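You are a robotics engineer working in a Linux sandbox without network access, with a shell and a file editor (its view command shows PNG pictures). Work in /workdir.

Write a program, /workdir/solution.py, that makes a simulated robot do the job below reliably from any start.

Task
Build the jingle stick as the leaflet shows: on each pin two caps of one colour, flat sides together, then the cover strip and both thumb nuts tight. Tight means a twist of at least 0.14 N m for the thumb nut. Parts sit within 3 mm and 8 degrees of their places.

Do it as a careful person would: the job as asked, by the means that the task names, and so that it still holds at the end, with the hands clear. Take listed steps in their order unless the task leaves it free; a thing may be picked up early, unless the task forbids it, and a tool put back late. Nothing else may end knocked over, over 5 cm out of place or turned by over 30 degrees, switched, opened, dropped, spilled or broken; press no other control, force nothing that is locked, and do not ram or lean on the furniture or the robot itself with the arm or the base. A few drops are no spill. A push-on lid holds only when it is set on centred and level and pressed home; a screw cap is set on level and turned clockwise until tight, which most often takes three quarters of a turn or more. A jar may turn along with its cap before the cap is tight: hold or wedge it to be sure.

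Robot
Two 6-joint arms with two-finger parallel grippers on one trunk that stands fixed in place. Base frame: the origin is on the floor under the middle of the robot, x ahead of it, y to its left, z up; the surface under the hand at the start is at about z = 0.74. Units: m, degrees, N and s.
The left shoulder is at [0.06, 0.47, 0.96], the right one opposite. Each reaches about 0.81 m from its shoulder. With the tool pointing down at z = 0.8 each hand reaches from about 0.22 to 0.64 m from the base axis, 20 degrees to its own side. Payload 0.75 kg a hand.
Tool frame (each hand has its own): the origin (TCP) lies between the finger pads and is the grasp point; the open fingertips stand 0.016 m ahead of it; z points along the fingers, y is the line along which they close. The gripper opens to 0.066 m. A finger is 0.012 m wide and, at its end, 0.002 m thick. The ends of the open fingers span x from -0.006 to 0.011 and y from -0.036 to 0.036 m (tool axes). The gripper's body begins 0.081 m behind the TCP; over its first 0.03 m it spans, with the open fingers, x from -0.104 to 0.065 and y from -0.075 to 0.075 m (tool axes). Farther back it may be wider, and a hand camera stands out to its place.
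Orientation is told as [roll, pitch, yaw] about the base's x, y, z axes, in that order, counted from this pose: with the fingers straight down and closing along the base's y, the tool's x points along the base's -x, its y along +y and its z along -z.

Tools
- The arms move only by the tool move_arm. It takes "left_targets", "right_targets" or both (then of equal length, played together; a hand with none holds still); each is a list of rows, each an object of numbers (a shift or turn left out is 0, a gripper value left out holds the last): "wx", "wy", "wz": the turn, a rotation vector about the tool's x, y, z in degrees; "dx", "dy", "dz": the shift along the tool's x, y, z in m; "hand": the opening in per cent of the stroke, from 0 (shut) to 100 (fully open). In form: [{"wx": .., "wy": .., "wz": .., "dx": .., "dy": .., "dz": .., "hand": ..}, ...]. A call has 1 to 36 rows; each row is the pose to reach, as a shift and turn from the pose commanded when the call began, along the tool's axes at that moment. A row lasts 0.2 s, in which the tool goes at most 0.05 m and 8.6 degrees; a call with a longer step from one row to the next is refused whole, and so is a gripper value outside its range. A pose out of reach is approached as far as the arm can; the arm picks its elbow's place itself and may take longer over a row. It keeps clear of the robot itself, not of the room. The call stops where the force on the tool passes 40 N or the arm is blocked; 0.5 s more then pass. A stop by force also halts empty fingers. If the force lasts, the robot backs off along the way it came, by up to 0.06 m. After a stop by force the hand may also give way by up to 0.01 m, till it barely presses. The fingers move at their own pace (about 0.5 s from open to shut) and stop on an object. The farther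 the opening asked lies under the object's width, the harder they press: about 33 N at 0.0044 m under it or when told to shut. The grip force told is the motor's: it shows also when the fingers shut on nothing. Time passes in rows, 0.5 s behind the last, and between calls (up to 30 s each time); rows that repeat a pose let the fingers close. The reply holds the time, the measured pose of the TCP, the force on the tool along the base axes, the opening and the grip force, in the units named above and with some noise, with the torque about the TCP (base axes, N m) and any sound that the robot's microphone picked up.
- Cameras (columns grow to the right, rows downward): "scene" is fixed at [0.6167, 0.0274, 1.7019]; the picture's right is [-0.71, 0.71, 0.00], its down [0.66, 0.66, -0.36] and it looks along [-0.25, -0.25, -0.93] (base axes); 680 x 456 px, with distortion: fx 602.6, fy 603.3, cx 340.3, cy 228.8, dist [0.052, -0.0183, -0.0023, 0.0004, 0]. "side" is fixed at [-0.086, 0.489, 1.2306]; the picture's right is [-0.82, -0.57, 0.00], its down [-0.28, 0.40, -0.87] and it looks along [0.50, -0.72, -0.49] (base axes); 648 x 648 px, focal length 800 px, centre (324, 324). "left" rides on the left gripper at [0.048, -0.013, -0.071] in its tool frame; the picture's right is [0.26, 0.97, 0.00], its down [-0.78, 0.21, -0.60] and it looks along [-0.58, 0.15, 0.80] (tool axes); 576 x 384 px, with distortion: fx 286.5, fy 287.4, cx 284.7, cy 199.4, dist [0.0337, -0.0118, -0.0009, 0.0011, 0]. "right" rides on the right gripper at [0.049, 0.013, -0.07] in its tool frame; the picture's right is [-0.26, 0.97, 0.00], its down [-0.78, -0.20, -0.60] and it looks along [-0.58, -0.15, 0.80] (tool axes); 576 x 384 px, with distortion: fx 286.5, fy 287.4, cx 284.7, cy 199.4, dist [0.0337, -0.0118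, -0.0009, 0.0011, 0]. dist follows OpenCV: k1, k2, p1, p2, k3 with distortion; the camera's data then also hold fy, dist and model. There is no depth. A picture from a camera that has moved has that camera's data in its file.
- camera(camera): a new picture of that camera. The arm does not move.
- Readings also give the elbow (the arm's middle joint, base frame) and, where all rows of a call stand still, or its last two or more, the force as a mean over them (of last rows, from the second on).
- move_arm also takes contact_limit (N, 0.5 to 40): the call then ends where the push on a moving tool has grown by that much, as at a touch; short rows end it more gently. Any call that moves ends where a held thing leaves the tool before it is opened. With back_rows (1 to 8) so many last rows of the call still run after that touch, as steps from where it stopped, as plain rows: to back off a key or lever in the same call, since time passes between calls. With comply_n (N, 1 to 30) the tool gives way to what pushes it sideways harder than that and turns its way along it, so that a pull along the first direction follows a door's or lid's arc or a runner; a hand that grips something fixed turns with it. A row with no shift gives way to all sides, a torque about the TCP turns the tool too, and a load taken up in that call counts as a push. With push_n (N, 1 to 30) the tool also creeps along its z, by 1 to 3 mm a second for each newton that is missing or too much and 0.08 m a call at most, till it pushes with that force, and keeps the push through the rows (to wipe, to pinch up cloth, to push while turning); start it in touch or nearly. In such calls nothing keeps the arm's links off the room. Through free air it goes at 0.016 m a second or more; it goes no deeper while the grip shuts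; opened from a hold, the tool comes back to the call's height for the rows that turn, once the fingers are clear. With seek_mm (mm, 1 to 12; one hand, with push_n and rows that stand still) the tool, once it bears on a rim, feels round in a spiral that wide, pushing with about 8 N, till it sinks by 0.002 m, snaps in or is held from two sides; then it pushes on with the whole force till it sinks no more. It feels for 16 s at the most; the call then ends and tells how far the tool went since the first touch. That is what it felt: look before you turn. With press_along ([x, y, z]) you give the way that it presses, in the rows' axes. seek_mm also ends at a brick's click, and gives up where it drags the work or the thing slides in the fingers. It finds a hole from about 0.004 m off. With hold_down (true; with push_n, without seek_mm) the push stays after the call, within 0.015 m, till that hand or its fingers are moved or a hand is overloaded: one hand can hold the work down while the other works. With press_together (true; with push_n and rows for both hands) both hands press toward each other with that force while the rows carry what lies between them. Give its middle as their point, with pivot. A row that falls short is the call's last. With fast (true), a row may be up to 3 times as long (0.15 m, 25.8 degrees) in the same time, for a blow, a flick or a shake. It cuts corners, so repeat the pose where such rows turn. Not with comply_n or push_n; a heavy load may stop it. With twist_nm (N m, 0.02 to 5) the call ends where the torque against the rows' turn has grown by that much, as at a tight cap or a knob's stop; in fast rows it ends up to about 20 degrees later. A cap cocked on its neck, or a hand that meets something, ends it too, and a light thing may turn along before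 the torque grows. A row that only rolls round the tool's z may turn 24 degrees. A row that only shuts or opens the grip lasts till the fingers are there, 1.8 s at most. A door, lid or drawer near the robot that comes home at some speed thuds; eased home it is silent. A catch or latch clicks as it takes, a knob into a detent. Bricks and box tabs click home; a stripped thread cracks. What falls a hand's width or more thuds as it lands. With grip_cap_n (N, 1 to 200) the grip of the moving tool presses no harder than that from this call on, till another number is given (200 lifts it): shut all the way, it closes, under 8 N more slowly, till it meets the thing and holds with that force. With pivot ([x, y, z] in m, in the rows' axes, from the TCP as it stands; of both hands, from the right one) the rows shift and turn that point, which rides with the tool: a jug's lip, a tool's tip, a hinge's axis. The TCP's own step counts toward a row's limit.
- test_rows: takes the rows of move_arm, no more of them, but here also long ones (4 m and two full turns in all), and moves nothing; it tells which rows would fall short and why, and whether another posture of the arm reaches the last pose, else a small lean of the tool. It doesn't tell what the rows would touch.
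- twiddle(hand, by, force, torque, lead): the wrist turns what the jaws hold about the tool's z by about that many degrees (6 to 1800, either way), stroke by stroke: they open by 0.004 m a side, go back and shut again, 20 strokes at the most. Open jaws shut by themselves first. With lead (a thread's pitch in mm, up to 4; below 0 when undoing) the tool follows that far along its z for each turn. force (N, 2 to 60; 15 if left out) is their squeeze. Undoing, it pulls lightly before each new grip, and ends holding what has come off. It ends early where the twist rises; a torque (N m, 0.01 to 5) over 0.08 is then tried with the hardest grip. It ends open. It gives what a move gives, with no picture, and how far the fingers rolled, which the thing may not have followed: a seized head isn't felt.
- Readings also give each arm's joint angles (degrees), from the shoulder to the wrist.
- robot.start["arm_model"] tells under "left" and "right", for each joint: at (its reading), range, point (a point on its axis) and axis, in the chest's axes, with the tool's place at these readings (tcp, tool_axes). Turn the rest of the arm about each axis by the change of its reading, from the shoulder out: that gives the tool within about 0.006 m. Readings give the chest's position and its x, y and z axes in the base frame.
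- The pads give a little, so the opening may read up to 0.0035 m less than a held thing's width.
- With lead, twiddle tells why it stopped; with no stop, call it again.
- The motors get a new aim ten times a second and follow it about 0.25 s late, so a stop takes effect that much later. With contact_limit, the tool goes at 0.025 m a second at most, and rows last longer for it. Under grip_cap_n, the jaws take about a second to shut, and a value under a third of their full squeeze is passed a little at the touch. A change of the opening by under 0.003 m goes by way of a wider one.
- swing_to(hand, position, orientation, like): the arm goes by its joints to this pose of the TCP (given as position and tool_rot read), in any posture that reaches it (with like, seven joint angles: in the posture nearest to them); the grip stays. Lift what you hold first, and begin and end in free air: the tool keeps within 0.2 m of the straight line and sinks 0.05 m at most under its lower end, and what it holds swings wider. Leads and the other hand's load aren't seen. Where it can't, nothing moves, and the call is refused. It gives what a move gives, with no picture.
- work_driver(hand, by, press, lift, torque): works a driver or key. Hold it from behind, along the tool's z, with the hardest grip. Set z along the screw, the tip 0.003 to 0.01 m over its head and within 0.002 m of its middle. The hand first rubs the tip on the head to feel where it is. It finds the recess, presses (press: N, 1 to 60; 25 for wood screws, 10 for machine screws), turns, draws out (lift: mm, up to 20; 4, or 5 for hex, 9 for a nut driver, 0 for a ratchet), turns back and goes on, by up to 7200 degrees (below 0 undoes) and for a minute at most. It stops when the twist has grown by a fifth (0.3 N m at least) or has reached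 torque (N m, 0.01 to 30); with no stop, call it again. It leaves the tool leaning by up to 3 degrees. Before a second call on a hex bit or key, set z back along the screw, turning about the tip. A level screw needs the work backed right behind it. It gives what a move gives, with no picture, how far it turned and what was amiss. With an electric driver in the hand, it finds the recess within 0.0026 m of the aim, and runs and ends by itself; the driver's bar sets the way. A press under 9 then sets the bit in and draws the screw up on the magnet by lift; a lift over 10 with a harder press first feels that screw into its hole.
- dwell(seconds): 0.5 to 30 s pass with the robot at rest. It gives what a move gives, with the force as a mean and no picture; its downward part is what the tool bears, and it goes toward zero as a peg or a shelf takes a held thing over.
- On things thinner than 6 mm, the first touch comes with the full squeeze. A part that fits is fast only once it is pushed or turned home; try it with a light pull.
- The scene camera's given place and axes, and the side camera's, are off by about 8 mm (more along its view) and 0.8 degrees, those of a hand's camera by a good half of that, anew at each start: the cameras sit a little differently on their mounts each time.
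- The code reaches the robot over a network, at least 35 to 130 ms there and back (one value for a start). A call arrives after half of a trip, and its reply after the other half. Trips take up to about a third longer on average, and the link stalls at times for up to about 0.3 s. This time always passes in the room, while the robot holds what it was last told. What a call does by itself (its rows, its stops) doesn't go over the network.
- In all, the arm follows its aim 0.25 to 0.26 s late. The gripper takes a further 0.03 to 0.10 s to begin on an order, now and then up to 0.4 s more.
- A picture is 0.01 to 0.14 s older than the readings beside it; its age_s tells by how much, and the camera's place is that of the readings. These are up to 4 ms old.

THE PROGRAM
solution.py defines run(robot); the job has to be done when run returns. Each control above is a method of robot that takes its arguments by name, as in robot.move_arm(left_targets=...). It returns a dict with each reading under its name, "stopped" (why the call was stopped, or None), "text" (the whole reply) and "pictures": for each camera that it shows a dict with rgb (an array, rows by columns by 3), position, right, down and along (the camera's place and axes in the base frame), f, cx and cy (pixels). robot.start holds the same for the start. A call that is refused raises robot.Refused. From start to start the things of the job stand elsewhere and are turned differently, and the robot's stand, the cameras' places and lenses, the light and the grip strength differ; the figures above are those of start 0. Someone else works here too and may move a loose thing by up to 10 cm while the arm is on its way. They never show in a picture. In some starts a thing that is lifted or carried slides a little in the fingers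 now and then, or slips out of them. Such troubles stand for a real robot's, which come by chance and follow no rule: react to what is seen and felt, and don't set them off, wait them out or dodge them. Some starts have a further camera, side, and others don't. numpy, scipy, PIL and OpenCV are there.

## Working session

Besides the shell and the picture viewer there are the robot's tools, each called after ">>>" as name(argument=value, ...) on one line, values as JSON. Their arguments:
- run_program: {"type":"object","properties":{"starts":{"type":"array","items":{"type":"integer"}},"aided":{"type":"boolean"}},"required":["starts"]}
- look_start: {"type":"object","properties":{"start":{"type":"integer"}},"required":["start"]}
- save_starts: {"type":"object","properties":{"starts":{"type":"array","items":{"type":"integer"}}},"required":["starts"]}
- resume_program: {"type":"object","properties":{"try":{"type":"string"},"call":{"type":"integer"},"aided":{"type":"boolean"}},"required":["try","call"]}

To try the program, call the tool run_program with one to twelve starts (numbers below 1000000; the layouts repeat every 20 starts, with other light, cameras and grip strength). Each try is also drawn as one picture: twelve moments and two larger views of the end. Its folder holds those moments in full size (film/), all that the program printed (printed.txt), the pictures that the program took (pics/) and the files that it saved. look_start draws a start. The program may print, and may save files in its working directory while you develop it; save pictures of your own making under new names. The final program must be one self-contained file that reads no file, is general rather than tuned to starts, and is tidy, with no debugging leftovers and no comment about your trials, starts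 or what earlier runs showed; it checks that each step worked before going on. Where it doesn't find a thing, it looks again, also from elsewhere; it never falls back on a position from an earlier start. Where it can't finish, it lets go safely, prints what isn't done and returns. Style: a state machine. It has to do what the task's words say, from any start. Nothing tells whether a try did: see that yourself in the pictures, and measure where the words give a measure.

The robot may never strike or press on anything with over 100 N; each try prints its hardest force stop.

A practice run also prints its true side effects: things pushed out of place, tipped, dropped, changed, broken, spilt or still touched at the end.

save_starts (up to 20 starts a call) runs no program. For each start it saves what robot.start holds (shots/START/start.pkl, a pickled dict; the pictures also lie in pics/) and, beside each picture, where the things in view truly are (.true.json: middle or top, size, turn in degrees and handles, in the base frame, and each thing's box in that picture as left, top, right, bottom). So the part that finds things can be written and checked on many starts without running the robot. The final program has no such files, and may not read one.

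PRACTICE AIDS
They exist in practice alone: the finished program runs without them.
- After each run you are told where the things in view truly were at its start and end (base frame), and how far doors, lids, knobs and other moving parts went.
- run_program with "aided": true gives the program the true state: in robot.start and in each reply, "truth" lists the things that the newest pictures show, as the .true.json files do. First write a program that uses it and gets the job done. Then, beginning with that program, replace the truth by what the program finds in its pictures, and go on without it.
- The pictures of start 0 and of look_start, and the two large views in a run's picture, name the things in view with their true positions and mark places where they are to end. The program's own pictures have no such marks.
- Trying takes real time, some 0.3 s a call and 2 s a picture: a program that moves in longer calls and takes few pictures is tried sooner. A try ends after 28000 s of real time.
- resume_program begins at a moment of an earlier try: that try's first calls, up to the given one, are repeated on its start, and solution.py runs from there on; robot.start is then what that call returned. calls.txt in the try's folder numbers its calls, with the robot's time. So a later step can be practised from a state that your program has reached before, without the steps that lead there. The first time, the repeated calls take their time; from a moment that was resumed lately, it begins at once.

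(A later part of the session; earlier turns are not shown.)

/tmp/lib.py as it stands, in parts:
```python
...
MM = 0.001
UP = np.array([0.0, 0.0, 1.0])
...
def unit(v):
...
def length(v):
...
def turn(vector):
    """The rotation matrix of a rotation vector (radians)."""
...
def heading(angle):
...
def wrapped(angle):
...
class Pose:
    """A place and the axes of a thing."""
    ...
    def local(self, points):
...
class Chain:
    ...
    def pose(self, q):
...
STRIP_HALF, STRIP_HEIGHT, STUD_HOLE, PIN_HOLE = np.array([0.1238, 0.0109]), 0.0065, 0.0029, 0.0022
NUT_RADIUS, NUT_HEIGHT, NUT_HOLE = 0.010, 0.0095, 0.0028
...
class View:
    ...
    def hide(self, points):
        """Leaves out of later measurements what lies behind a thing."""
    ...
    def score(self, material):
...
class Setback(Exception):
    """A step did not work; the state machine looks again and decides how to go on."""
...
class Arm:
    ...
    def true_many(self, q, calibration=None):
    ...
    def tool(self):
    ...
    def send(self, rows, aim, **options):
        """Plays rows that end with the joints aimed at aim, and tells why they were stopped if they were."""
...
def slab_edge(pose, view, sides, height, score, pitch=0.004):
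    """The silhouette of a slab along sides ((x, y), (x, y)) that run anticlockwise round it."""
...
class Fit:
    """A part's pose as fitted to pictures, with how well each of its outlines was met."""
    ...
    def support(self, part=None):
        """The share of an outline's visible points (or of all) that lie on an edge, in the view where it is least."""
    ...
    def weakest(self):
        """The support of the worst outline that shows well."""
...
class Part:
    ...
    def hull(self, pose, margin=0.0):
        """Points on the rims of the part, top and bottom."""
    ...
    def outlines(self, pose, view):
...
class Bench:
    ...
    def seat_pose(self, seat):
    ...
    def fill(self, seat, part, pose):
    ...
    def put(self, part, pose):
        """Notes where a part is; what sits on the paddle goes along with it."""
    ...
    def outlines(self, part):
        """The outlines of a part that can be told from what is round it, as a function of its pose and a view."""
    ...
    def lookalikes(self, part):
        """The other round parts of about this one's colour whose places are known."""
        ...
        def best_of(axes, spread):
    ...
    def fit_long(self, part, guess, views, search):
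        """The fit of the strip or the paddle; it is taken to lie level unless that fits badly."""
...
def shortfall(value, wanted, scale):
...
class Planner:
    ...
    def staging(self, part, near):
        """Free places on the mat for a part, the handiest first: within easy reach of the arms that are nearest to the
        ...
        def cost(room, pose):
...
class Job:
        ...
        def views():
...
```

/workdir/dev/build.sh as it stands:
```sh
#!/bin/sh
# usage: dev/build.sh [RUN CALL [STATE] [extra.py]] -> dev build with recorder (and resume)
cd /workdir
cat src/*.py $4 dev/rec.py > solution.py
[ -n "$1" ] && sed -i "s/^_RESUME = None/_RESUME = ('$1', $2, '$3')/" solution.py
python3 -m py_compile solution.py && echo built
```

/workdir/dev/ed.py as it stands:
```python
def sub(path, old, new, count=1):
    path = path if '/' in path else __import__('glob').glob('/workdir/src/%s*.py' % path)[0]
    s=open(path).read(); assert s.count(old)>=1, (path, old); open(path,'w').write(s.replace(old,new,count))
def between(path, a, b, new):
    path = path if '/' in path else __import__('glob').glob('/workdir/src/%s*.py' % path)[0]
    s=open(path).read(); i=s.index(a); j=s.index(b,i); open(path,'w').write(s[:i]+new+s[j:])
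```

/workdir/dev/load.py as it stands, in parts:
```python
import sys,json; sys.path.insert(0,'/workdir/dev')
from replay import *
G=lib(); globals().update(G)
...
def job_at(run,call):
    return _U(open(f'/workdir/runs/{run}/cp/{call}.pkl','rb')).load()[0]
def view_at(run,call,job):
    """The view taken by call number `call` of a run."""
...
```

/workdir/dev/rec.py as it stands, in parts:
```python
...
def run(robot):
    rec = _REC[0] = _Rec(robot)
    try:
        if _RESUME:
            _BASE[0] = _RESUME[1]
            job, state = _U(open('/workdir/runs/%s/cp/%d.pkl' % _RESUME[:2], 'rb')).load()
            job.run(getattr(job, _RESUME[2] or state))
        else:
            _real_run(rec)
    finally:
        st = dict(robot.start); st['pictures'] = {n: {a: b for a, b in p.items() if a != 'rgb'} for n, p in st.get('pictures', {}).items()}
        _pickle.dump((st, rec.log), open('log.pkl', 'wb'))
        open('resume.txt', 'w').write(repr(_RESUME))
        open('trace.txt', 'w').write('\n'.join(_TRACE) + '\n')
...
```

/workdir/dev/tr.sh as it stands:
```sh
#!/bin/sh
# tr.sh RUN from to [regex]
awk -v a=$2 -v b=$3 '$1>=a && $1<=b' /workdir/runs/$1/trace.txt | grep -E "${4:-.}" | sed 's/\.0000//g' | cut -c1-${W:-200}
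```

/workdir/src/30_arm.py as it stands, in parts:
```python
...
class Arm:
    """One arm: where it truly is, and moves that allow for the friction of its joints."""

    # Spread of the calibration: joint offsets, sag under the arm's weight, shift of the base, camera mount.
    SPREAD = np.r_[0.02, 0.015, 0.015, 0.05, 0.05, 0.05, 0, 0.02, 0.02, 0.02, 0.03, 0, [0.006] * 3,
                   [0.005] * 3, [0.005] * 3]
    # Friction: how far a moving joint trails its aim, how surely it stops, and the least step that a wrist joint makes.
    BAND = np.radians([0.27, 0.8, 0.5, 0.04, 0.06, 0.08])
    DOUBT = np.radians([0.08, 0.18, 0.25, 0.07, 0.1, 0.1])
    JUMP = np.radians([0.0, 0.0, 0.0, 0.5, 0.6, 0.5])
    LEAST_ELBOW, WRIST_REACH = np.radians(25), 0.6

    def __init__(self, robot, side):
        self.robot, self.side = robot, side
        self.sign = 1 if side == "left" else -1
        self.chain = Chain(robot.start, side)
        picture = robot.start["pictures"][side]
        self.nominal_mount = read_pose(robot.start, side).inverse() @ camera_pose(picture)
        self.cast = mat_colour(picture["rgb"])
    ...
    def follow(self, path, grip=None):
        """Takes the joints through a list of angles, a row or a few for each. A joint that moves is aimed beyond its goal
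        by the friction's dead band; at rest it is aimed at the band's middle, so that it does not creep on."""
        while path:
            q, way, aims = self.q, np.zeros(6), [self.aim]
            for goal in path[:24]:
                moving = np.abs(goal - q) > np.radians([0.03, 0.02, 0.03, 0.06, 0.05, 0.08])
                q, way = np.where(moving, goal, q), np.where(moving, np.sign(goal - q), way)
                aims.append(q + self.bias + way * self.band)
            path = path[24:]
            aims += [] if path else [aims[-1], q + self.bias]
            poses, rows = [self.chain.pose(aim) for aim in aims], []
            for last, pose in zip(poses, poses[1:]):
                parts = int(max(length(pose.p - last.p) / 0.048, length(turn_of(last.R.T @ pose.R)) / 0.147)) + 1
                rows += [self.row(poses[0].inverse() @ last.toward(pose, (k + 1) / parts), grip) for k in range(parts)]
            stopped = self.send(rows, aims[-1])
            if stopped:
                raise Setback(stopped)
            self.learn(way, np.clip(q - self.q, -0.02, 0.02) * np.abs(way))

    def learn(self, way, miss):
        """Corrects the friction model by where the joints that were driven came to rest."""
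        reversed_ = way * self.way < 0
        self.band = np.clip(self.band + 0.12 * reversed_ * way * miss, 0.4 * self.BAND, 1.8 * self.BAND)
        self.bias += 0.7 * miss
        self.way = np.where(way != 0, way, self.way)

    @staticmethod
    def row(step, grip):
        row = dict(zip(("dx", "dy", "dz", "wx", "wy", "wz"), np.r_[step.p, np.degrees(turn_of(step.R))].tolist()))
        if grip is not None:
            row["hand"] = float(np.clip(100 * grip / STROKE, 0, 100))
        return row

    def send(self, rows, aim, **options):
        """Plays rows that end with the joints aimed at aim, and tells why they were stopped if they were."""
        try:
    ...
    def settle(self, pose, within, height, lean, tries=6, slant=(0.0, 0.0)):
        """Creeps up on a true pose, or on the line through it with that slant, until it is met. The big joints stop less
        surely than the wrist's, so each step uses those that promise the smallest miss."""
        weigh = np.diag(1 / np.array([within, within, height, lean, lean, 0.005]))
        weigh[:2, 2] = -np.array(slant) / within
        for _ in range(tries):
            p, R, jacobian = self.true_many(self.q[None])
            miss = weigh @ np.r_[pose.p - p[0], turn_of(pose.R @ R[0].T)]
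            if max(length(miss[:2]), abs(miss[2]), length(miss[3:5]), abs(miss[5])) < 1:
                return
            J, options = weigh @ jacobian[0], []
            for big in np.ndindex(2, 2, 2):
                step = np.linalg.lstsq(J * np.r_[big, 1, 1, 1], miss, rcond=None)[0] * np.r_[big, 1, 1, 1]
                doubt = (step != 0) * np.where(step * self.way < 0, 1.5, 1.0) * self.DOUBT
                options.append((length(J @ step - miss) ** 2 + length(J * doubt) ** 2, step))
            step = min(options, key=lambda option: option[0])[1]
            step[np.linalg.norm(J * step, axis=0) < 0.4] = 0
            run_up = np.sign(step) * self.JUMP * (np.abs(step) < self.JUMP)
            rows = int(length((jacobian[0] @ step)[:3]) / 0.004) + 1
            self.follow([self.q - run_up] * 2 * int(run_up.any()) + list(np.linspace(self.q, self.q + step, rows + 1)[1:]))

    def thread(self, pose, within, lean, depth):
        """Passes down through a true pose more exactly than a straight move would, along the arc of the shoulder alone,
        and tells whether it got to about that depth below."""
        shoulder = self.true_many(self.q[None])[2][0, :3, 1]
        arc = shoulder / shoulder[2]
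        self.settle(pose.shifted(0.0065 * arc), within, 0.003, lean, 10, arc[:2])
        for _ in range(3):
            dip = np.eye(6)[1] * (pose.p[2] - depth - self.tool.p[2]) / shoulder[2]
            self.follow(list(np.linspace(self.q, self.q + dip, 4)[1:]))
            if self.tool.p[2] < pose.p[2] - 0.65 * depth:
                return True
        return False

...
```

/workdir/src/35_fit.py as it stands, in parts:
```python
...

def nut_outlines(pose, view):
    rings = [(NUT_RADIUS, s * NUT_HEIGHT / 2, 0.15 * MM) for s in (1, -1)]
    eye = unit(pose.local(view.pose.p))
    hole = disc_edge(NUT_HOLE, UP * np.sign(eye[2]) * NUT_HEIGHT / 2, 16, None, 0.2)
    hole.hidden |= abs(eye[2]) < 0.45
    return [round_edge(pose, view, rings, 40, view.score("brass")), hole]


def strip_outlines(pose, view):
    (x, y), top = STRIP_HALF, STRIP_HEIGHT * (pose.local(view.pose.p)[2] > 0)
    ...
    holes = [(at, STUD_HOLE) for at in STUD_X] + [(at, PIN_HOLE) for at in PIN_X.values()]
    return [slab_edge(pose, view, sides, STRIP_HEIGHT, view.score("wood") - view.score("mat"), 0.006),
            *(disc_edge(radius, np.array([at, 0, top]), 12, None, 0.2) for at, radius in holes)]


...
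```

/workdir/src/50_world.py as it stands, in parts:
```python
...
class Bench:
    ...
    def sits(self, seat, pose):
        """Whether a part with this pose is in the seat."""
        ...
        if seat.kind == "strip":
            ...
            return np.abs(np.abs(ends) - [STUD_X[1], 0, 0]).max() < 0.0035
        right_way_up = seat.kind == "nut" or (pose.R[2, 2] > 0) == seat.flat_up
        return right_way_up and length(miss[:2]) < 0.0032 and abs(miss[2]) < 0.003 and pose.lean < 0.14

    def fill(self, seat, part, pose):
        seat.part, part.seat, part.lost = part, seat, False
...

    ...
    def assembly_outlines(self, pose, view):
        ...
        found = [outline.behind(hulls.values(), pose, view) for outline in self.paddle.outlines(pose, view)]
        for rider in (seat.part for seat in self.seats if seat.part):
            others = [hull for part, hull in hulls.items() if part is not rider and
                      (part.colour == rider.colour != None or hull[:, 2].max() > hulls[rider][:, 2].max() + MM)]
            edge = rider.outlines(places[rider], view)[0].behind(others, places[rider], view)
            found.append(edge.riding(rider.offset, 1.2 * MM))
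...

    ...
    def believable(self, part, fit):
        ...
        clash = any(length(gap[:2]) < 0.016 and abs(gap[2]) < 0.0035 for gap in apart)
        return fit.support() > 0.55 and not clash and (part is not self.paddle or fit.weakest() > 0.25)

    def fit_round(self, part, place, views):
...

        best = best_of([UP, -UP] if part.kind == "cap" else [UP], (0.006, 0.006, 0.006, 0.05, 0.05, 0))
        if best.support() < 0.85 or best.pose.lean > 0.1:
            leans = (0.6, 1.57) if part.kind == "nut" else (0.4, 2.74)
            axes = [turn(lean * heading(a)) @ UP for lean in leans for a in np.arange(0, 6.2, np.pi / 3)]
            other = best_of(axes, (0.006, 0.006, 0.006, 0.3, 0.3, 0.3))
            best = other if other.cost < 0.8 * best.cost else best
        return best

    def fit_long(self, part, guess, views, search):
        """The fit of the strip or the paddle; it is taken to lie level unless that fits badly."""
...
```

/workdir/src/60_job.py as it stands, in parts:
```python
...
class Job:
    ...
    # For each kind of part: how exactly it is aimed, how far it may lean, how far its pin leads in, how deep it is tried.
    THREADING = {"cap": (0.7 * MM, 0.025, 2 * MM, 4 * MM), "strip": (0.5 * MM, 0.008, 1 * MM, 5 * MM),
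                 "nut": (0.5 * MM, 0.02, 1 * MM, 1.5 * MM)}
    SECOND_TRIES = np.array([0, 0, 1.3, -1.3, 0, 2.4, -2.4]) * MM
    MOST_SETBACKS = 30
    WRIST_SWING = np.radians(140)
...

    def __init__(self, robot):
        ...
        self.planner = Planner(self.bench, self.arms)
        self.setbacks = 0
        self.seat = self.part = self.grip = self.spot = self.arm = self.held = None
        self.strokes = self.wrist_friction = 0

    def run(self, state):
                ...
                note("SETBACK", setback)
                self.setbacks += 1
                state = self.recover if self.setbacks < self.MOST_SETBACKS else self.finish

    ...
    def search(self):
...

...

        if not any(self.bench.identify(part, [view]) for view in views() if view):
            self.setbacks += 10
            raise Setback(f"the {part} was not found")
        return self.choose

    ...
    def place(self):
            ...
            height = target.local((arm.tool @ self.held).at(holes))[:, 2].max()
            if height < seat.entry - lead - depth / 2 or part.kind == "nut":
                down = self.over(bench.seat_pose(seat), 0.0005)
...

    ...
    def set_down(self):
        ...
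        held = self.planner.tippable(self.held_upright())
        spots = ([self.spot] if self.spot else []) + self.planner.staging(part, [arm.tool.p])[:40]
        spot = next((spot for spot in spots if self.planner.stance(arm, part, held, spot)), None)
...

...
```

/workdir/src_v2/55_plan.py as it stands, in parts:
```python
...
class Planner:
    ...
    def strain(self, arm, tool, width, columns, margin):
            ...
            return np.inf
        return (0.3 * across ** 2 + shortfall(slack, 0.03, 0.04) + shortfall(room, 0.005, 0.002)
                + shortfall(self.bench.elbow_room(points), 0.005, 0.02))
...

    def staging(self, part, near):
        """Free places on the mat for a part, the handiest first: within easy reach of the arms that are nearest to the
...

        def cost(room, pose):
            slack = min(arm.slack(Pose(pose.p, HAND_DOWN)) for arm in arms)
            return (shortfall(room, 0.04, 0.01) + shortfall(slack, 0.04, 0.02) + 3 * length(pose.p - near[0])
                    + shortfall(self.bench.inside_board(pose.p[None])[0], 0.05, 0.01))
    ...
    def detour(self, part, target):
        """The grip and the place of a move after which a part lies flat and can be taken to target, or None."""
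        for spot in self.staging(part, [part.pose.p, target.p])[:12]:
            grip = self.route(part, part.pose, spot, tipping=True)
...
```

View /workdir/v/a.png

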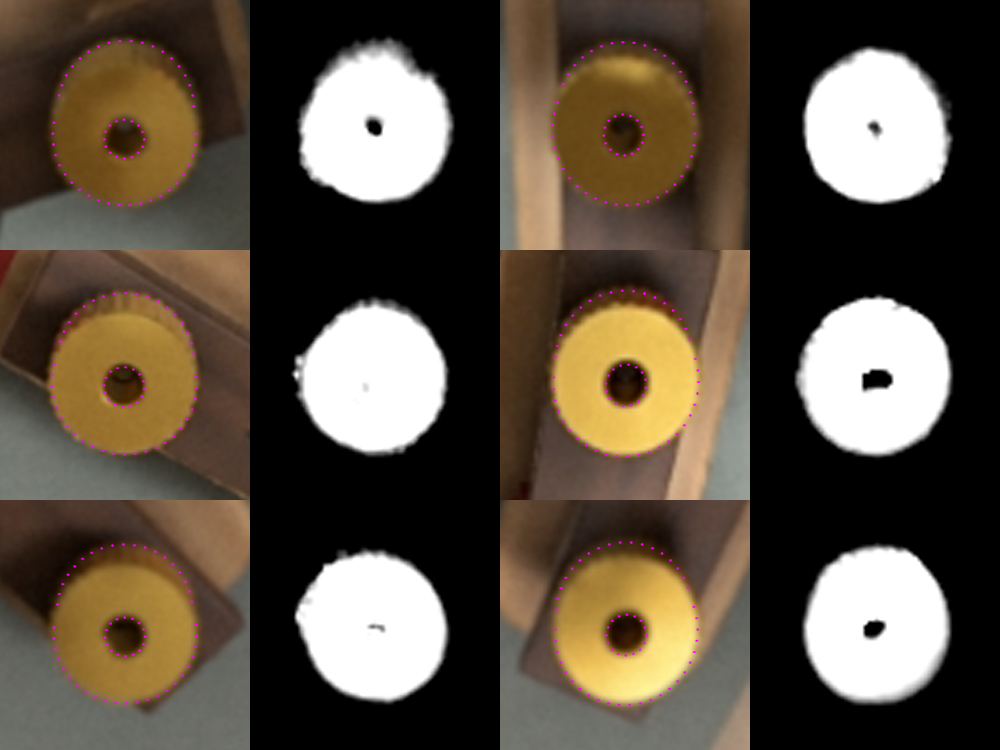

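```bash
cd /workdir && dev/tr.sh 022_start1 411 470 '==|SETB|STOP|measure|seated|thread|found|down|in hand' | cut -c1-170 | head -40; echo; dev/tr.sh 022_start13 394 440 '==|SETB|STOP|measure|seated|thread|found|down|in hand' | cut -c1-170 | head -36; echo; dev/tr.sh 022_start3 565 600 | head -12; ls runs/022_start3/cp | sort -n | tr '\n' ' '
```

```text
413 in hand [2.74 -0.17 13.6] slid [-0.26 -0.17 0.18] [-1.05 0.74 0.00] [29 13] [31 16] 0.0199 33.2
413 == place nut the thumb nut at the head
415 in hand [2.82 -0.10 13.8] slid [0.08 0.06 0.17] [-0.71 0.69 0.00] [29 14] [31 16] 0.0199 32.5
415 measure paddle [0.2879 -0.1195 0.7496] moved [9.72 -4.39 0.37] 8.73 lean 0.0603 [33 0 0 0 0 0 0 0 0 0 0 0 0 0 10] [60 0 0 0 0 0 0 0 0 0 0 0 0 0 42] [0.12 0.20]
415 SETBACK the paddle is not where it was
415 == recover nut the thumb nut at the head
417 == set_down nut the thumb nut at the head
417 SETBACK there is no place to put the nut down
417 == recover nut the thumb nut at the head
419 == set_down nut the thumb nut at the head
419 SETBACK there is no place to put the nut down
419 == recover nut the thumb nut at the head
421 == set_down nut the thumb nut at the head
421 SETBACK there is no place to put the nut down
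421 == recover nut the thumb nut at the head
423 == set_down nut the thumb nut at the head
423 SETBACK there is no place to put the nut down
423 == recover nut the thumb nut at the head
425 == set_down nut the thumb nut at the head
425 SETBACK there is no place to put the nut down
425 == recover nut the thumb nut at the head
427 == set_down nut the thumb nut at the head
427 SETBACK there is no place to put the nut down
427 == recover nut the thumb nut at the head
429 == set_down nut the thumb nut at the head
429 SETBACK there is no place to put the nut down
429 == recover nut the thumb nut at the head
431 == set_down nut the thumb nut at the head
431 SETBACK there is no place to put the nut down
431 == recover nut the thumb nut at the head
433 == set_down nut the thumb nut at the head
433 SETBACK there is no place to put the nut down
433 == recover nut the thumb nut at the head
435 == set_down nut the thumb nut at the head
435 SETBACK there is no place to put the nut down
435 == recover nut the thumb nut at the head
437 == set_down nut the thumb nut at the head
437 SETBACK there is no place to put the nut down
437 == recover nut the thumb nut at the head
439 == set_down nut the thumb nut at the head

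394 thread False [0.66 0.79 -1.24] [-0.20 -1.10 2.50]
395 in hand [2.40 -0.16 12.9] slid [0.19 0.15 0.08] [-0.33 -2.52 0.00] [26 14] [30 16] 0.0192 28.4
396 down miss [0.30 -0.12 1.25] [-1.80 1.90 3.30]
398 == check_seat nut the thumb nut at the head
401 measure paddle [0.3878 0.0233 0.7490] moved [0.64 -0.24 -0.01] -0.0317 lean 0.0313 [12 0 0 0 0 0 5 0 0 0 0 0 0 0 13] [13 0 0 0 0 0 5 0 0 0 0 0 0 0 20] [0.17 0.12]
401 measure nut [0.3899 0.1316 0.7972] moved [0.45 0.31 1.33] 0 lean 16.0 [42 14] [42 16] [0.08 0.04]
401 seated [-0.32 0.45 1.33] 16.0
401 SETBACK the thumb nut at the head does not sit right
401 == recover nut the thumb nut at the head
401 == choose nut the thumb nut at the head
401 == fetch nut the thumb nut at the head
401 == pick nut the thumb nut at the head
403 measure nut [0.3892 0.1316 0.7964] moved [-0.64 -0.09 -0.79] 0 lean 2.76 [42 16] [42 16] [1.39 0.53]
405 measure nut [0.3902 0.1317 0.7945] moved [0.94 0.17 -1.88] 0 lean 5.96 [33 16] [42 16] [0.26 0.12]
412 in hand [1.84 0.42 13.2] slid [-0.09 0.42 -0.51] [0.30 1.47 -0.01] [28 13] [36 16] 0.0199 27.9
412 == place nut the thumb nut at the head
414 in hand [2.51 0.21 12.2] slid [0.66 -0.21 -1.05] [1.31 12.5 -0.17] [29 15] [33 16] 0.0200 28.2
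414 measure paddle [0.3813 0.0284 0.7490] moved [-6.51 5.07 -0.04] -3.37 lean 0.0010 [2 0 0 0 0 0 0 0 0 0 0 0 0 0 3] [32 0 0 0 0 0 13 0 0 0 0 0 0 0 14] [1.56 0.44]
414 SETBACK the paddle is not where it was
414 == recover nut the thumb nut at the head
416 == set_down nut the thumb nut at the head
418 in hand [1.74 0.32 11.0] slid [-0.77 0.11 -1.15] [-0.24 25.3 -0.00] [28 16] [32 16] 0.0194 28.3
422 STOPPED move_arm stopped in row 13 (left hand): the force on the tool passed its limit at 47 N (the readings are from after the stop); the commanded pose is now the m
422 SETBACK stopped in row 13 (left hand): the force on the tool passed its limit at 47 N (the readings are from after the stop); the commanded pose is now the measured o
422 == recover nut the thumb nut at the head
424 == set_down nut the thumb nut at the head
426 in hand [-0.42 0.49 11.2] slid [-2.15 0.17 0.12] [2.71 1.05 -0.52] [27 0] [35 0] 0.0199 27.8
428 STOPPED move_arm stopped in row 12 (left hand): the force on the tool passed its limit at 45 N (the readings are from after the stop); the commanded pose is now the m
428 SETBACK stopped in row 12 (left hand): the force on the tool passed its limit at 45 N (the readings are from after the stop); the commanded pose is now the measured o
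428 == recover nut the thumb nut at the head
430 == set_down nut the thumb nut at the head
432 in hand [2.98 0.89 9.22] slid [3.40 0.39 -1.94] [2.17 18.0 -2.60] [26 0] [29 0] 0.0194 28.5
433 STOPPED move_arm stopped in row 4 (left hand): the force on the tool passed its limit at 40 N (the readings are from after the stop); the commanded pose is now the me
433 SETBACK stopped in row 4 (left hand): the force on the tool passed its limit at 40 N (the readings are from after the stop); the commanded pose is now the measured on
433 == recover nut the thumb nut at the head
435 == set_down nut the thumb nut at the head

565 found paddle [0.3931 0.0216 0.7498] [-0.00 -0.00 1] -93.1 0.8777
565 == choose paddle None
565 == fetch paddle the thumb nut at the handle
565 == choose paddle the thumb nut at the handle
565 == hold_paddle paddle the thumb nut at the head
568 measure paddle [0.3932 0.0223 0.7495] moved [0.12 0.65 -0.33] -0.1136 lean 0.2233 [94 0 0 0 0 0 9 0 10 11 10 8 8 7 52 42 42] [97 0 0 0 0 0 9 13 10 11 10 11 14 15 82 42 42] [0.07 0.41]
568 SETBACK the paddle is not where it was
568 == recover nut the thumb nut at the head
568 == choose nut the thumb nut at the head
568 == search paddle None
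579 found paddle [0.3928 0.0215 0.7500] [-0.00 -0.00 1.00] -93.0 0.8943
579 == choose paddle None
0.pkl 55.pkl 67.pkl 76.pkl 79.pkl 95.pkl 105.pkl 106.pkl 117.pkl 126.pkl 129.pkl 139.pkl 170.pkl 173.pkl 185.pkl 197.pkl 200.pkl 214.pkl 226.pkl 229.pkl 239.pkl 248.pkl 251.pkl 265.pkl 284.pkl 287.pkl 302.pkl 380.pkl 383.pkl 391.pkl 401.pkl 403.pkl 405.pkl 411.pkl 413.pkl 423.pkl 432.pkl 434.pkl 436.pkl 442.pkl 444.pkl 454.pkl 466.pkl 478.pkl 481.pkl 491.pkl 501.pkl 503.pkl 505.pkl 513.pkl 515.pkl 526.pkl 540.pkl 551.pkl 554.pkl 565.pkl 568.pkl 579.pkl 582.pkl 593.pkl 596.pkl 607.pkl 610.pkl 621.pkl 624.pkl 635.pkl 638.pkl 649.pkl 652.pkl 663.pkl 666.pkl 677.pkl 680.pkl 691.pkl 694.pkl 705.pkl 708.pkl 719.pkl 722.pkl 733.pkl 736.pkl 747.pkl 750.pkl 761.pkl 764.pkl 775.pkl 778.pkl 789.pkl 792.pkl 803.pkl 806.pkl 817.pkl 820.pkl 831.pkl 834.pkl 845.pkl 848.pkl 859.pkl 862.pkl 873.pkl 876.pkl 887.pkl 890.pkl 
```

```bash
cd /workdir && cp -r src src_v3 && cat > /tmp/e1.py <<'E'
from ed import *
# arm
sub('30','''BAND = np.radians([0.27, 0.8, 0.5, 0.04, 0.06, 0.08])''','''BAND = np.radians([0.33, 0.87, 0.42, 0.07, 0.09, 0.08])''')
sub('30','''    LEAST_ELBOW,''','''    LEARNING = np.array([0.3, 0.6, 0.38, 0.55, 0.32, 0.4])
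    LEAST_ELBOW,''')
between('30','''            stopped = self.send(rows, aims[-1])''','''    @staticmethod
    def row(''','''            before = self.q
            stopped = self.send(rows, aims[-1])
            if stopped:
                raise Setback(stopped)
            slipped = np.sign(self.q - before) * (way == 0) * (np.abs(self.q - before) > np.radians(0.15))
            self.learn(way + slipped, np.clip(q - self.q - slipped * self.band, -0.025, 0.025))

    def learn(self, way, miss):
        """Corrects the friction model by where the joints that moved came to rest."""
        reversed_ = way * self.way < 0
        self.band = np.clip(self.band + 0.06 * reversed_ * way * miss, 0.6 * self.BAND, 1.5 * self.BAND)
        self.bias += self.LEARNING * miss * np.abs(way)
        self.way = np.where(way != 0, way, self.way)

''')
sub('30','''        for _ in range(tries):
            p, R, jacobian = self.true_many(self.q[None])''','''        for attempt in range(tries):
            p, R, jacobian = self.true_many(self.q[None])''')
sub('30','''length(miss[3:5]), abs(miss[5])) < 1:''','''length(miss[3:5]), abs(miss[5])) < 1 + 0.12 * attempt:''')
sub('30','''within, 0.003, lean, 10, arc[:2])''','''within, 0.003, lean, 16, arc[:2])''')
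# fits
sub('35','''    rings = [(NUT_RADIUS, s * NUT_HEIGHT / 2, 0.15 * MM) for s in (1, -1)]
    eye = unit(pose.local(view.pose.p))
''','''    """The knurled side mirrors what is round it, so the far rim shows less well than the near one."""
    eye = unit(pose.local(view.pose.p))
    rings = [(NUT_RADIUS, s * NUT_HEIGHT / 2, (0.15 if s * eye[2] > -0.45 else 0.6) * MM) for s in (1, -1)]
''')
sub('35','''STRIP_HEIGHT, view.score("wood") - view.score("mat"), 0.006)''','''STRIP_HEIGHT, view.score("wood") - view.score("mat") - DARK * view.level, 0.006)''')
sub('35','''def nut_outlines''','''DARK = 1.0
def nut_outlines''')
sub('50','''        for rider in (seat.part for seat in self.seats if seat.part):
            others = [hull for part, hull in hulls.items() if part is not rider and
                      (part.colour == rider.colour != None or hull[:, 2].max() > hulls[rider][:, 2].max() + MM)]
''','''        for rider in (seat.part for seat in self.seats if seat.part and not (seat.colour and self.strip.seat)):
            others = [hull for part, hull in hulls.items()
                      if part in self.lookalikes(rider) or hull[:, 2].max() > hulls[rider][:, 2].max() + MM]
''')
E
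PYTHONPATH=dev python3 /tmp/e1.py && cat > dev/t7.py <<'E'
import sys,os; sys.path.insert(0,'/workdir/dev')
from load import *
def before(run,call):
    return job_at(run,max(c for c in (int(x[:-4]) for x in os.listdir(f'/workdir/runs/{run}/cp')) if c<call))
def show(tag,F,ref): print('  ',tag,(F.pose.p-ref.p)*1e3,'%.2f'%np.degrees(wrapped(F.pose.yaw-ref.yaw)),[(m.astype(int).tolist(),s.astype(int).tolist()) for m,s in zip(F.met,F.shown)].__repr__().replace(' ',''),'sup %.2f weak %.2f'%(F.support(),F.weakest()))
for run,calls,what in [('022_start1',(285,),'hand'),('022_start1',(287,),'hand'),('022_start1',(275,277),'strip'),('022_start1',(369,371),'seat'),('022_start3',(381,383),'seat'),('022_start1',(384,),'paddle'),('022_start3',(403,),'paddle'),('022_start3',(503,),'paddle'),('022_start3',(479,481),'paddle'),('022_start3',(552,554),'paddle'),('022_start3',(568,),'paddle'),('022_start13',(399,401),'paddle')]:
  print(run,calls,what)
  for G['DARK'] in (0,1,1.6):
    job=before(run,calls[0]); b=job.bench
    try: views=[view_at(run,c,job) for c in calls]
    except AssertionError: print('no pic'); break
    if what=='hand': show(G['DARK'],Fit(b.outlines(job.part),job.held,views,(0.0012, 0.0006, 0.0006, 0.02, 0.03, 0.01),.004,[views[0].tool]),job.held); continue
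    if job.held:
        for v in views: v.hide(job.part.hull(v.tool@job.held,0.002))
    if what=='seat': b.put(job.part,Pose(b.seat_pose(job.seat).p,job.part.pose.R))
    part=b.paddle if what=='paddle' else b.strip
    show(G['DARK'],b.fit_long(part,part.pose,views,.006),part.pose)
E
python3 dev/t7.py
```

```text
022_start1 (285,) hand
   0 [ 0.32  0.26 -0.48] 0.13 [([8,12,0,12,12,8,0],[58,12,0,12,12,12,0])] sup 0.49 weak 0.14
   1 [ 0.02  0.03 -0.09] 0.00 [([45,12,0,12,12,7,0],[58,12,0,12,12,12,0])] sup 0.83 weak 0.58
   1.6 [ 0.04  0.03 -0.09] 0.00 [([47,12,0,12,12,7,0],[58,12,0,12,12,12,0])] sup 0.85 weak 0.58
022_start1 (287,) hand
   0 [ 0.    0.1  -0.21] 0.05 [([44,12,0,12,12,8,0],[58,12,0,12,12,12,0])] sup 0.83 weak 0.67
   1 [-0.18 -0.03  0.08] -0.01 [([50,12,0,12,12,9,0],[58,12,0,12,12,12,0])] sup 0.90 weak 0.75
   1.6 [-0.2  -0.04  0.11] -0.03 [([54,12,0,12,12,9,0],[58,12,0,12,12,12,0])] sup 0.93 weak 0.75
022_start1 (275, 277) strip
no pic
022_start1 (369, 371) seat
   0 [ 0.91 -0.34  0.31] 0.02 [([23,4,0,12,10,11,0],[65,12,0,12,12,12,0]),([68,6,6,12,11,9,12],[92,12,12,12,12,12,12])] sup 0.53 weak 0.42
   1 [ 0.87 -0.31  0.24] -0.01 [([27,4,0,12,10,10,0],[65,12,0,12,12,12,0]),([71,6,7,12,11,9,12],[92,12,12,12,12,12,12])] sup 0.56 weak 0.42
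   1.6 [ 0.84 -0.29  0.14] -0.02 [([36,5,0,12,10,11,0],[65,12,0,12,12,12,0]),([79,6,7,12,11,10,12],[92,12,12,12,12,12,12])] sup 0.65 weak 0.46
022_start3 (381, 383) seat
   0 [ 2.3  -1.76  0.83] 0.53 [([22,0,4,0,8,12,12],[63,0,12,0,12,12,12]),([56,5,3,12,12,12,7],[80,12,5,12,12,12,8])] sup 0.52 weak 0.41
   1 [ 2.32 -1.78  0.72] 0.51 [([33,0,4,0,8,11,12],[63,0,12,0,12,12,12]),([58,4,2,12,12,12,7],[80,12,5,12,12,12,8])] sup 0.61 weak 0.33
   1.6 [ 2.34 -1.76  0.79] 0.48 [([32,0,4,0,8,11,12],[63,0,12,0,12,12,12]),([59,5,2,12,12,12,7],[80,12,5,12,12,12,8])] sup 0.60 weak 0.35
022_start1 (384,) paddle
   0 [ 0.22  0.47 -2.33] -0.16 [([16,0,0,0,0,0,17],[16,0,0,0,0,0,28])] sup 0.75 weak 0.61
   1 [ 0.27  0.47 -2.33] -0.13 [([16,0,0,0,0,0,24],[16,0,0,0,0,0,28])] sup 0.91 weak 0.86
   1.6 [ 0.22  0.48 -2.34] -0.15 [([16,0,0,0,0,0,26],[16,0,0,0,0,0,28])] sup 0.95 weak 0.93
022_start3 (403,) paddle
   0 [ 0.21 -0.04 -0.36] 0.27 [([31,0,0,0,0,0,3],[31,0,0,0,0,0,14])] sup 0.76 weak 0.21
   1 [ 0.32 -0.12 -0.37] 0.32 [([31,0,0,0,0,0,7],[31,0,0,0,0,0,14])] sup 0.84 weak 0.50
   1.6 [ 0.49 -0.26 -0.32] 0.34 [([31,0,0,0,0,0,11],[31,0,0,0,0,0,14])] sup 0.93 weak 0.79
022_start3 (503,) paddle
   0 [ 0.69 -1.49 -0.35] -0.32 [([24,20,0,0,0,0,1,0],[25,20,0,0,0,0,12,0])] sup 0.79 weak 0.08
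   1 [ 0.76 -0.72 -0.39] -0.32 [([25,20,0,0,0,0,5,0],[25,22,0,0,0,0,12,0])] sup 0.85 weak 0.42
   1.6 [ 0.81 -0.45 -0.37] -0.34 [([25,20,0,0,0,0,9,0],[25,22,0,0,0,0,12,0])] sup 0.92 weak 0.75
022_start3 (479, 481) paddle
   0 [-0.6   1.16  0.91] 0.08 [([50,0,0,0,0,0,14],[52,0,0,0,0,0,29]),([125,33,0,0,0,0,31],[125,43,0,0,0,0,86])] sup 0.74 weak 0.39
   1 [-0.6   1.15  0.92] 0.09 [([50,0,0,0,0,0,20],[52,0,0,0,0,0,29]),([124,33,0,0,0,0,50],[125,43,0,0,0,0,86])] sup 0.81 weak 0.61
   1.6 [-0.59  1.14  0.87] 0.09 [([50,0,0,0,0,0,21],[52,0,0,0,0,0,29]),([125,33,0,0,0,0,58],[125,43,0,0,0,0,86])] sup 0.85 weak 0.69
022_start3 (552, 554) paddle
   0 [ 0.03 -2.76  2.3 ] 0.01 [([44,24,0,0,0,0,11,0],[45,25,0,0,0,0,23,0]),([118,3,0,0,0,0,24,42],[118,3,0,0,0,0,79,42])] sup 0.77 weak 0.34
   1 [ 0.15 -0.64  1.96] 0.02 [([42,25,0,0,0,0,12,0],[44,26,0,0,0,0,23,0]),([118,5,0,0,0,0,42,42],[118,5,0,0,0,0,80,42])] sup 0.84 weak 0.52
   1.6 [ 0.15 -0.68  1.97] 0.02 [([42,25,0,0,0,0,17,0],[44,26,0,0,0,0,23,0]),([118,5,0,0,0,0,44,42],[118,5,0,0,0,0,80,42])] sup 0.85 weak 0.59
022_start3 (568,) paddle
   0 [ 0.1   0.64 -0.27] -0.11 [([94,0,0,0,0,0,53,42,42],[97,0,0,0,0,0,82,42,42])] sup 0.88 weak 0.65
   1 [ 0.09  0.57 -0.23] -0.11 [([94,0,0,0,0,0,66,42,42],[97,0,0,0,0,0,82,42,42])] sup 0.93 weak 0.80
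   1.6 [ 0.08  0.57 -0.23] -0.11 [([94,0,0,0,0,0,72,42,42],[97,0,0,0,0,0,82,42,42])] sup 0.95 weak 0.88
022_start13 (399, 401) paddle
   0 [ 0.63 -0.24 -0.03] -0.04 [([33,0,0,0,0,0,5],[34,0,0,0,0,0,17]),([12,0,0,0,0,0,13],[13,0,0,0,0,0,22])] sup 0.71 weak 0.46
   1 [ 0.61 -0.22 -0.03] -0.05 [([33,0,0,0,0,0,14],[34,0,0,0,0,0,17]),([12,0,0,0,0,0,13],[13,0,0,0,0,0,22])] sup 0.71 weak 0.69
   1.6 [ 0.6  -0.22 -0.01] -0.06 [([33,0,0,0,0,0,16],[34,0,0,0,0,0,17]),([12,0,0,0,0,0,15],[13,0,0,0,0,0,22])] sup 0.77 weak 0.79
```

```bash
cd /workdir && cat > /tmp/e2.py <<'E'
from ed import *
sub('35','DARK = 1.0\n','')
sub('35','''    return [slab_edge(pose, view, sides, STRIP_HEIGHT, view.score("wood") - view.score("mat") - DARK * view.level, 0.006),''',
'''    dark_wood = view.score("wood") - view.score("mat") - 1.6 * view.level
    return [slab_edge(pose, view, sides, STRIP_HEIGHT, dark_wood, 0.006),''')
between('50','''        right_way_up = seat.kind''','''    def fill(''','''        if seat.kind == "nut":
            return length(miss[:2]) < 0.005 and abs(miss[2] + 0.001) < 0.007
        return (pose.R[2, 2] > 0) == seat.flat_up and length(miss[:2]) < 0.0032 and abs(miss[2]) < 0.003 and pose.lean < 0.14

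''')
sub('50','''        return fit.support() > 0.55 and not clash and (part is not self.paddle or fit.weakest() > 0.25)''',
'''        return fit.support() > (0.55 if part.round else 0.45) and not clash and (part.round or fit.weakest() > 0.2)''')
sub('50','''            best = other if other.cost < 0.8 * best.cost else best
        return best

    def fit_long''','''            best = other if other.cost < 0.8 * best.cost and other.pose.lean > 0.33 * (part.kind == "nut") else best
        return best

    def fit_long''')
sub('50','''(0.006, 0.006, 0.006, 0.05, 0.05, 0))
        if best.support() < 0.85 or best.pose.lean > 0.1:''','''(0.006, 0.006, 0.006, lean, lean, 0))
        if best.support() < 0.85 or best.pose.lean > 2 * lean:''')
sub('50','''        best = best_of([UP, -UP] if''','''        lean = 0.05 if part.kind == "cap" else 0.015
        best = best_of([UP, -UP] if''')
sub('50','''            leans = (0.6, 1.57) if part.kind == "nut" else (0.4, 2.74)
            axes = [turn(lean * heading(a)) @ UP for lean in leans for a in np.arange(0, 6.2, np.pi / 3)]''','''            tilts = (0.6, 1.57) if part.kind == "nut" else (0.4, 2.74)
            axes = [turn(tilt * heading(a)) @ UP for tilt in tilts for a in np.arange(0, 6.2, np.pi / 3)]''')
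# planner
sub('55','shortfall(slack, 0.03, 0.04) + shortfall(room, 0.005, 0.002)','shortfall(slack, 0.06, 0.03) + shortfall(room, 0.005, 0.002)')
between('55','    def staging(','        def cost(room','''    def staging(self, part, arms, near):
        """Free places on the mat for a part, the handiest first: within easy reach of the arms, and close to near."""
''')
sub('55','3 * length(pose.p - near[0])','3 * length(pose.p - near)')
sub('55','''        for spot in self.staging(part, [part.pose.p, target.p])[:12]:''','''        arms = [min(self.arms, key=lambda arm: length(pose.p - arm.chain.shoulder)) for pose in (part.pose, target)]
        for spot in self.staging(part, arms, part.pose.p)[:12]:''')
# job
sub('60','"strip": (0.5 * MM, 0.008, 1 * MM, 5 * MM)','"strip": (0.5 * MM, 0.008, 1 * MM, 6 * MM)')
sub('60','''if height < seat.entry - lead - depth / 2 or part.kind == "nut":''','''if (height < seat.entry - lead - 0.002 if part.kind == "cap" else sunk or part.kind == "nut"):''')
sub('60','self.planner.staging(part, [arm.tool.p])[:40]','self.planner.staging(part, [arm], arm.tool.p)[:40]')
sub('60','''        self.setbacks = 0
''','''        self.setbacks = []
''')
sub('60','''                self.setbacks += 1
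                state = self.recover if self.setbacks < self.MOST_SETBACKS else self.finish''','''                self.setbacks.append(str(setback))
                hopeless = len(self.setbacks) > self.MOST_SETBACKS or self.setbacks.count(str(setback)) > self.MOST_REPEATS
                state = self.finish if hopeless else self.recover''')
sub('60','MOST_SETBACKS = 30','MOST_SETBACKS, MOST_REPEATS = 24, 3')
sub('60','''            self.setbacks += 10
''','')
E
PYTHONPATH=dev python3 /tmp/e2.py && python3 - <<'E'
import re
s=open('/workdir/dev/rec.py').read()
if 'job.setbacks = []' not in s:
    s=s.replace("            job.run(getattr(job","            job.setbacks = []\n            job.run(getattr(job")
    open('/workdir/dev/rec.py','w').write(s)
E
dev/build.sh 022_start3 565 ''
```

```text
built
```

>>> resume_program(try="022_start3", call=565)

```text
start 3: the program ran to its end; ended at 1347 s after 225 calls; force stops 0; side effects: none; picture: runs/023_start3/film.png
truly, at the start (base frame, m): jingle paddle middle [0.385, -0.041, 0.772], turned -93.0 degrees; blue jingle cap middle [0.312, 0.205, 0.76], turned 87.0 degrees; blue jingle cap middle [0.361, -0.314, 0.76], turned 87.0 degrees; yellow jingle cap middle [0.39, 0.271, 0.76], turned 87.0 degrees; yellow jingle cap middle [0.292, -0.185, 0.76], turned 87.0 degrees; green jingle cap middle [0.289, -0.25, 0.76], turned 87.0 degrees; green jingle cap middle [0.315, 0.274, 0.76], turned 87.0 degrees; red jingle cap middle [0.286, -0.315, 0.76], turned 87.0 degrees; red jingle cap middle [0.387, 0.201, 0.76], turned 87.0 degrees; cover strip middle [0.298, 0.02, 0.76], turned -93.0 degrees; thumb nut middle [0.462, 0.089, 0.754], turned -59.0 degrees; thumb nut middle [0.291, -0.411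, 0.745], turned 123.0 degrees; jingle stick project board middle [0.341, -0.012, 0.751], turned -93.0 degrees; jingle stick leaflet middle [0.644, -0.105, 0.873], turned -87.0 degrees
truly, at the end (base frame, m): jingle paddle middle [0.394, -0.038, 0.772], turned -95.0 degrees; blue jingle cap middle [0.404, 0.084, 0.766], turned 82.0 degrees; blue jingle cap middle [0.405, 0.084, 0.772], turned 82.0 degrees; yellow jingle cap middle [0.4, 0.04, 0.766], turned 52.0 degrees; yellow jingle cap middle [0.4, 0.04, 0.772], turned 52.0 degrees; green jingle cap middle [0.397, -0.003, 0.766], turned 83.0 degrees; green jingle cap middle [0.396, -0.004, 0.772], turned 67.0 degrees; red jingle cap middle [0.393, -0.046, 0.766], turned 93.0 degrees; red jingle cap middle [0.393, -0.048, 0.772], turned 83.0 degrees; cover strip middle [0.399, 0.018, 0.783], turned -95.0 degrees; thumb nut middle [0.408, 0.126, 0.792], turned 2.0 degrees; thumb nut middle [0.389, -0.089, 0.796], turned -44.0 degrees; jingle stick leaflet middle [0.644, -0.105, 0.873], turned -87.0 degrees; jingle stick project board middle [0.341, -0.012, 0.751], turned -93.0 degrees
run_down: the fingers did not close on the thumb nut at the handle
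run_down: the fingers did not close on the thumb nut at the handle
run_down: the fingers did not close on the thumb nut at the handle
run_down: the thumb nut at the handle is not on its stud
hold_paddle: a move was refused: the rows must be a list of 1 to 36 entries
hold_paddle: a move was refused: the rows must be a list of 1 to 36 entries
hold_paddle: a move was refused: the rows must be a list of 1 to 36 entries
hold_paddle: a move was refused: the rows must be a list of 1 to 36 entries
Not done: the thumb nut at the handle is not tight
```

```bash
cd /workdir && cut -c1-170 runs/023_start3/trace.txt | sed 's/\.0000//g' | grep -v "== run_down" | head -110
```

```text
565 == hold_paddle paddle the thumb nut at the head
568 measure paddle [0.3933 0.0218 0.7496] moved [0.22 0.21 -0.24] -0.1211 lean 0.1695 [95 0 0 0 0 0 74 42 42] [97 0 0 0 0 0 82 42 42] [0.08 0.47]
576 holder 0.0414 27.8
578 wrist friction 0.0600
581 nut [0.3992 0.1295 0.7964] [41 16] [42 16]
583 nut [0.3992 0.1295 0.7965] [42 16] [42 16]
586 stroke 0 -139.5 0.0900 [-2.20 1.90 -1.40] 0.0191
589 nut [0.4011 0.1294 0.7959] [42 16] [42 16]
591 stroke 1 -139.6 0.1100 [1.30 -0.30 -0.10] 0.0191
594 nut [0.4017 0.1294 0.7954] [42 16] [42 16]
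597 stroke 2 -140.1 0.1000 [0.50 -0.70 0.20] 0.0193
600 nut [0.4024 0.1291 0.7948] [42 16] [42 16]
602 stroke 3 -139.8 0.0600 [0.10 0.10 1] 0.0199
605 nut [0.4032 0.1291 0.7943] [42 16] [42 16]
609 stroke 4 -140.3 0.0900 [-1.30 2.30 0.40] 0.0196
612 nut [0.4044 0.1287 0.7937] [42 16] [42 16]
615 stroke 5 -140.2 0.0400 [2.60 -1.50 0.20] 0.0190
618 nut [0.4050 0.1284 0.7931] [42 15] [42 16]
623 stroke 6 -140.2 0.0700 [0.20 -0.80 0.70] 0.0192
626 nut [0.4052 0.1285 0.7926] [42 15] [42 16]
631 STOPPED move_arm stopped in row 19 (left hand): the torque grew by the amount asked; the commanded pose is now the measured one
631 stroke 7 -96.7 -0.2200 [-0.70 2.10 0] 0.0191
631 == tighten nut the thumb nut at the head
634 nut [0.4047 0.1295 0.7924] [42 15] [42 16]
640 twists [0 0.24] 0.0197
640 == check_nut nut the thumb nut at the head
649 measure paddle [0.3981 0.0208 0.7501] moved [4.75 -1.04 0.53] -1.13 lean 0.0719 [22 0 0 0 0 0 44 31 0] [23 0 0 0 0 0 48 42 0] [0.04 0.09]
649 measure nut [0.4065 0.1287 0.7909] moved [-0.18 0.90 -5.69] 0 lean 2.44 [41 12] [42 16] [0.07 0.06]
649 nut home [-108.2 0.34 40.8] 0
649 == choose nut the thumb nut at the head
649 == hold_paddle nut the thumb nut at the handle
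651 measure paddle [0.3980 0.0200 0.7499] moved [-0.03 -0.84 -0.22] -0.1304 lean 0.1477 [116 19 0 0 0 0 77 42 42] [117 21 0 0 0 0 83 42 42] [0.04 0.46]
654 holder 0.0414 27.9
656 wrist friction 0.0600
659 nut [0.3894 -0.0871 0.7966] [36 16] [42 16]
661 nut [0.3888 -0.0867 0.7968] [42 10] [42 16]
668 SETBACK the fingers did not close on the thumb nut at the handle
668 == recover nut the thumb nut at the handle
672 == choose nut the thumb nut at the handle
672 == hold_paddle nut the thumb nut at the handle
675 measure paddle [0.3977 0.0198 0.7498] moved [-0.34 -0.13 -0.09] -0.2583 lean 0.1223 [115 17 0 0 0 0 76 42 42] [117 17 0 0 0 0 83 42 42] [0.05 0.47]
683 holder 0.0414 28.3
685 wrist friction 0.0900
688 nut [0.3899 -0.0874 0.7966] [22 16] [41 16]
690 nut [0.3894 -0.0865 0.7967] [42 11] [42 16]
697 SETBACK the fingers did not close on the thumb nut at the handle
697 == recover nut the thumb nut at the handle
701 == choose nut the thumb nut at the handle
701 == hold_paddle nut the thumb nut at the handle
704 measure paddle [0.3982 0.0197 0.7498] moved [0.51 -0.16 0.01] 0.0337 lean 0.1460 [115 18 0 0 0 0 77 42 42] [116 18 0 0 0 0 83 42 42] [0.04 0.46]
710 holder 0.0414 28
712 wrist friction 0.0600
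715 nut [0.3904 -0.0875 0.7967] [24 16] [42 16]
722 SETBACK the fingers did not close on the thumb nut at the handle
722 == recover nut the thumb nut at the handle
726 == choose nut the thumb nut at the handle
726 == hold_paddle nut the thumb nut at the handle
729 measure paddle [0.3979 0.0198 0.7499] moved [-0.28 0.14 0.09] 0.1368 lean 0.1351 [117 17 0 0 0 0 75 42 42] [117 18 0 0 0 0 83 42 42] [0.04 0.46]
733 holder 0.0414 28
735 wrist friction 0.0800
738 nut [0.3892 -0.0885 0.7967] [0 0] [0 0]
738 SETBACK the thumb nut at the handle is not on its stud
738 == recover nut the thumb nut at the handle
740 == choose nut the thumb nut at the handle
740 == fetch nut the thumb nut at the handle
740 == search nut the thumb nut at the handle
743 found nut [0.3900 -0.0892 0.7938] [0.00 -0.00 1] 0 1
743 == choose nut the thumb nut at the handle
743 == fetch nut the thumb nut at the handle
743 == choose nut the thumb nut at the handle
743 == hold_paddle nut the thumb nut at the handle
746 measure paddle [0.3982 0.0196 0.7508] moved [0.27 -0.26 0.91] -0.1210 lean 0.2761 [116 17 0 0 0 0 73 42 42] [116 20 0 0 0 0 82 42 42] [0.05 0.47]
752 holder 0.0414 28.1
753 SETBACK a move was refused: the rows must be a list of 1 to 36 entries
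753 == recover nut the thumb nut at the handle
755 == choose nut the thumb nut at the handle
755 == hold_paddle nut the thumb nut at the handle
758 measure paddle [0.3987 0.0196 0.7507] moved [0.46 -0.01 -0.12] -0.0382 lean 0.2270 [117 18 0 0 0 0 73 42 42] [117 24 0 0 0 0 82 42 42] [0.05 0.46]
762 holder 0.0414 28
763 SETBACK a move was refused: the rows must be a list of 1 to 36 entries
763 == recover nut the thumb nut at the handle
765 == choose nut the thumb nut at the handle
765 == hold_paddle nut the thumb nut at the handle
768 measure paddle [0.3984 0.0193 0.7508] moved [-0.26 -0.24 0.07] -0.1424 lean 0.2176 [116 18 0 0 0 0 76 42 42] [116 27 0 0 0 0 82 42 42] [0.05 0.47]
774 holder 0.0414 28.4
775 SETBACK a move was refused: the rows must be a list of 1 to 36 entries
775 == recover nut the thumb nut at the handle
777 == choose nut the thumb nut at the handle
777 == hold_paddle nut the thumb nut at the handle
780 measure paddle [0.3987 0.0197 0.7507] moved [0.34 0.36 -0.12] -0.1883 lean 0.1952 [116 19 0 0 0 0 76 42 42] [116 22 0 0 0 0 82 42 42] [0.05 0.47]
785 holder 0.0414 28
786 SETBACK a move was refused: the rows must be a list of 1 to 36 entries
786 == finish nut the thumb nut at the handle
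```

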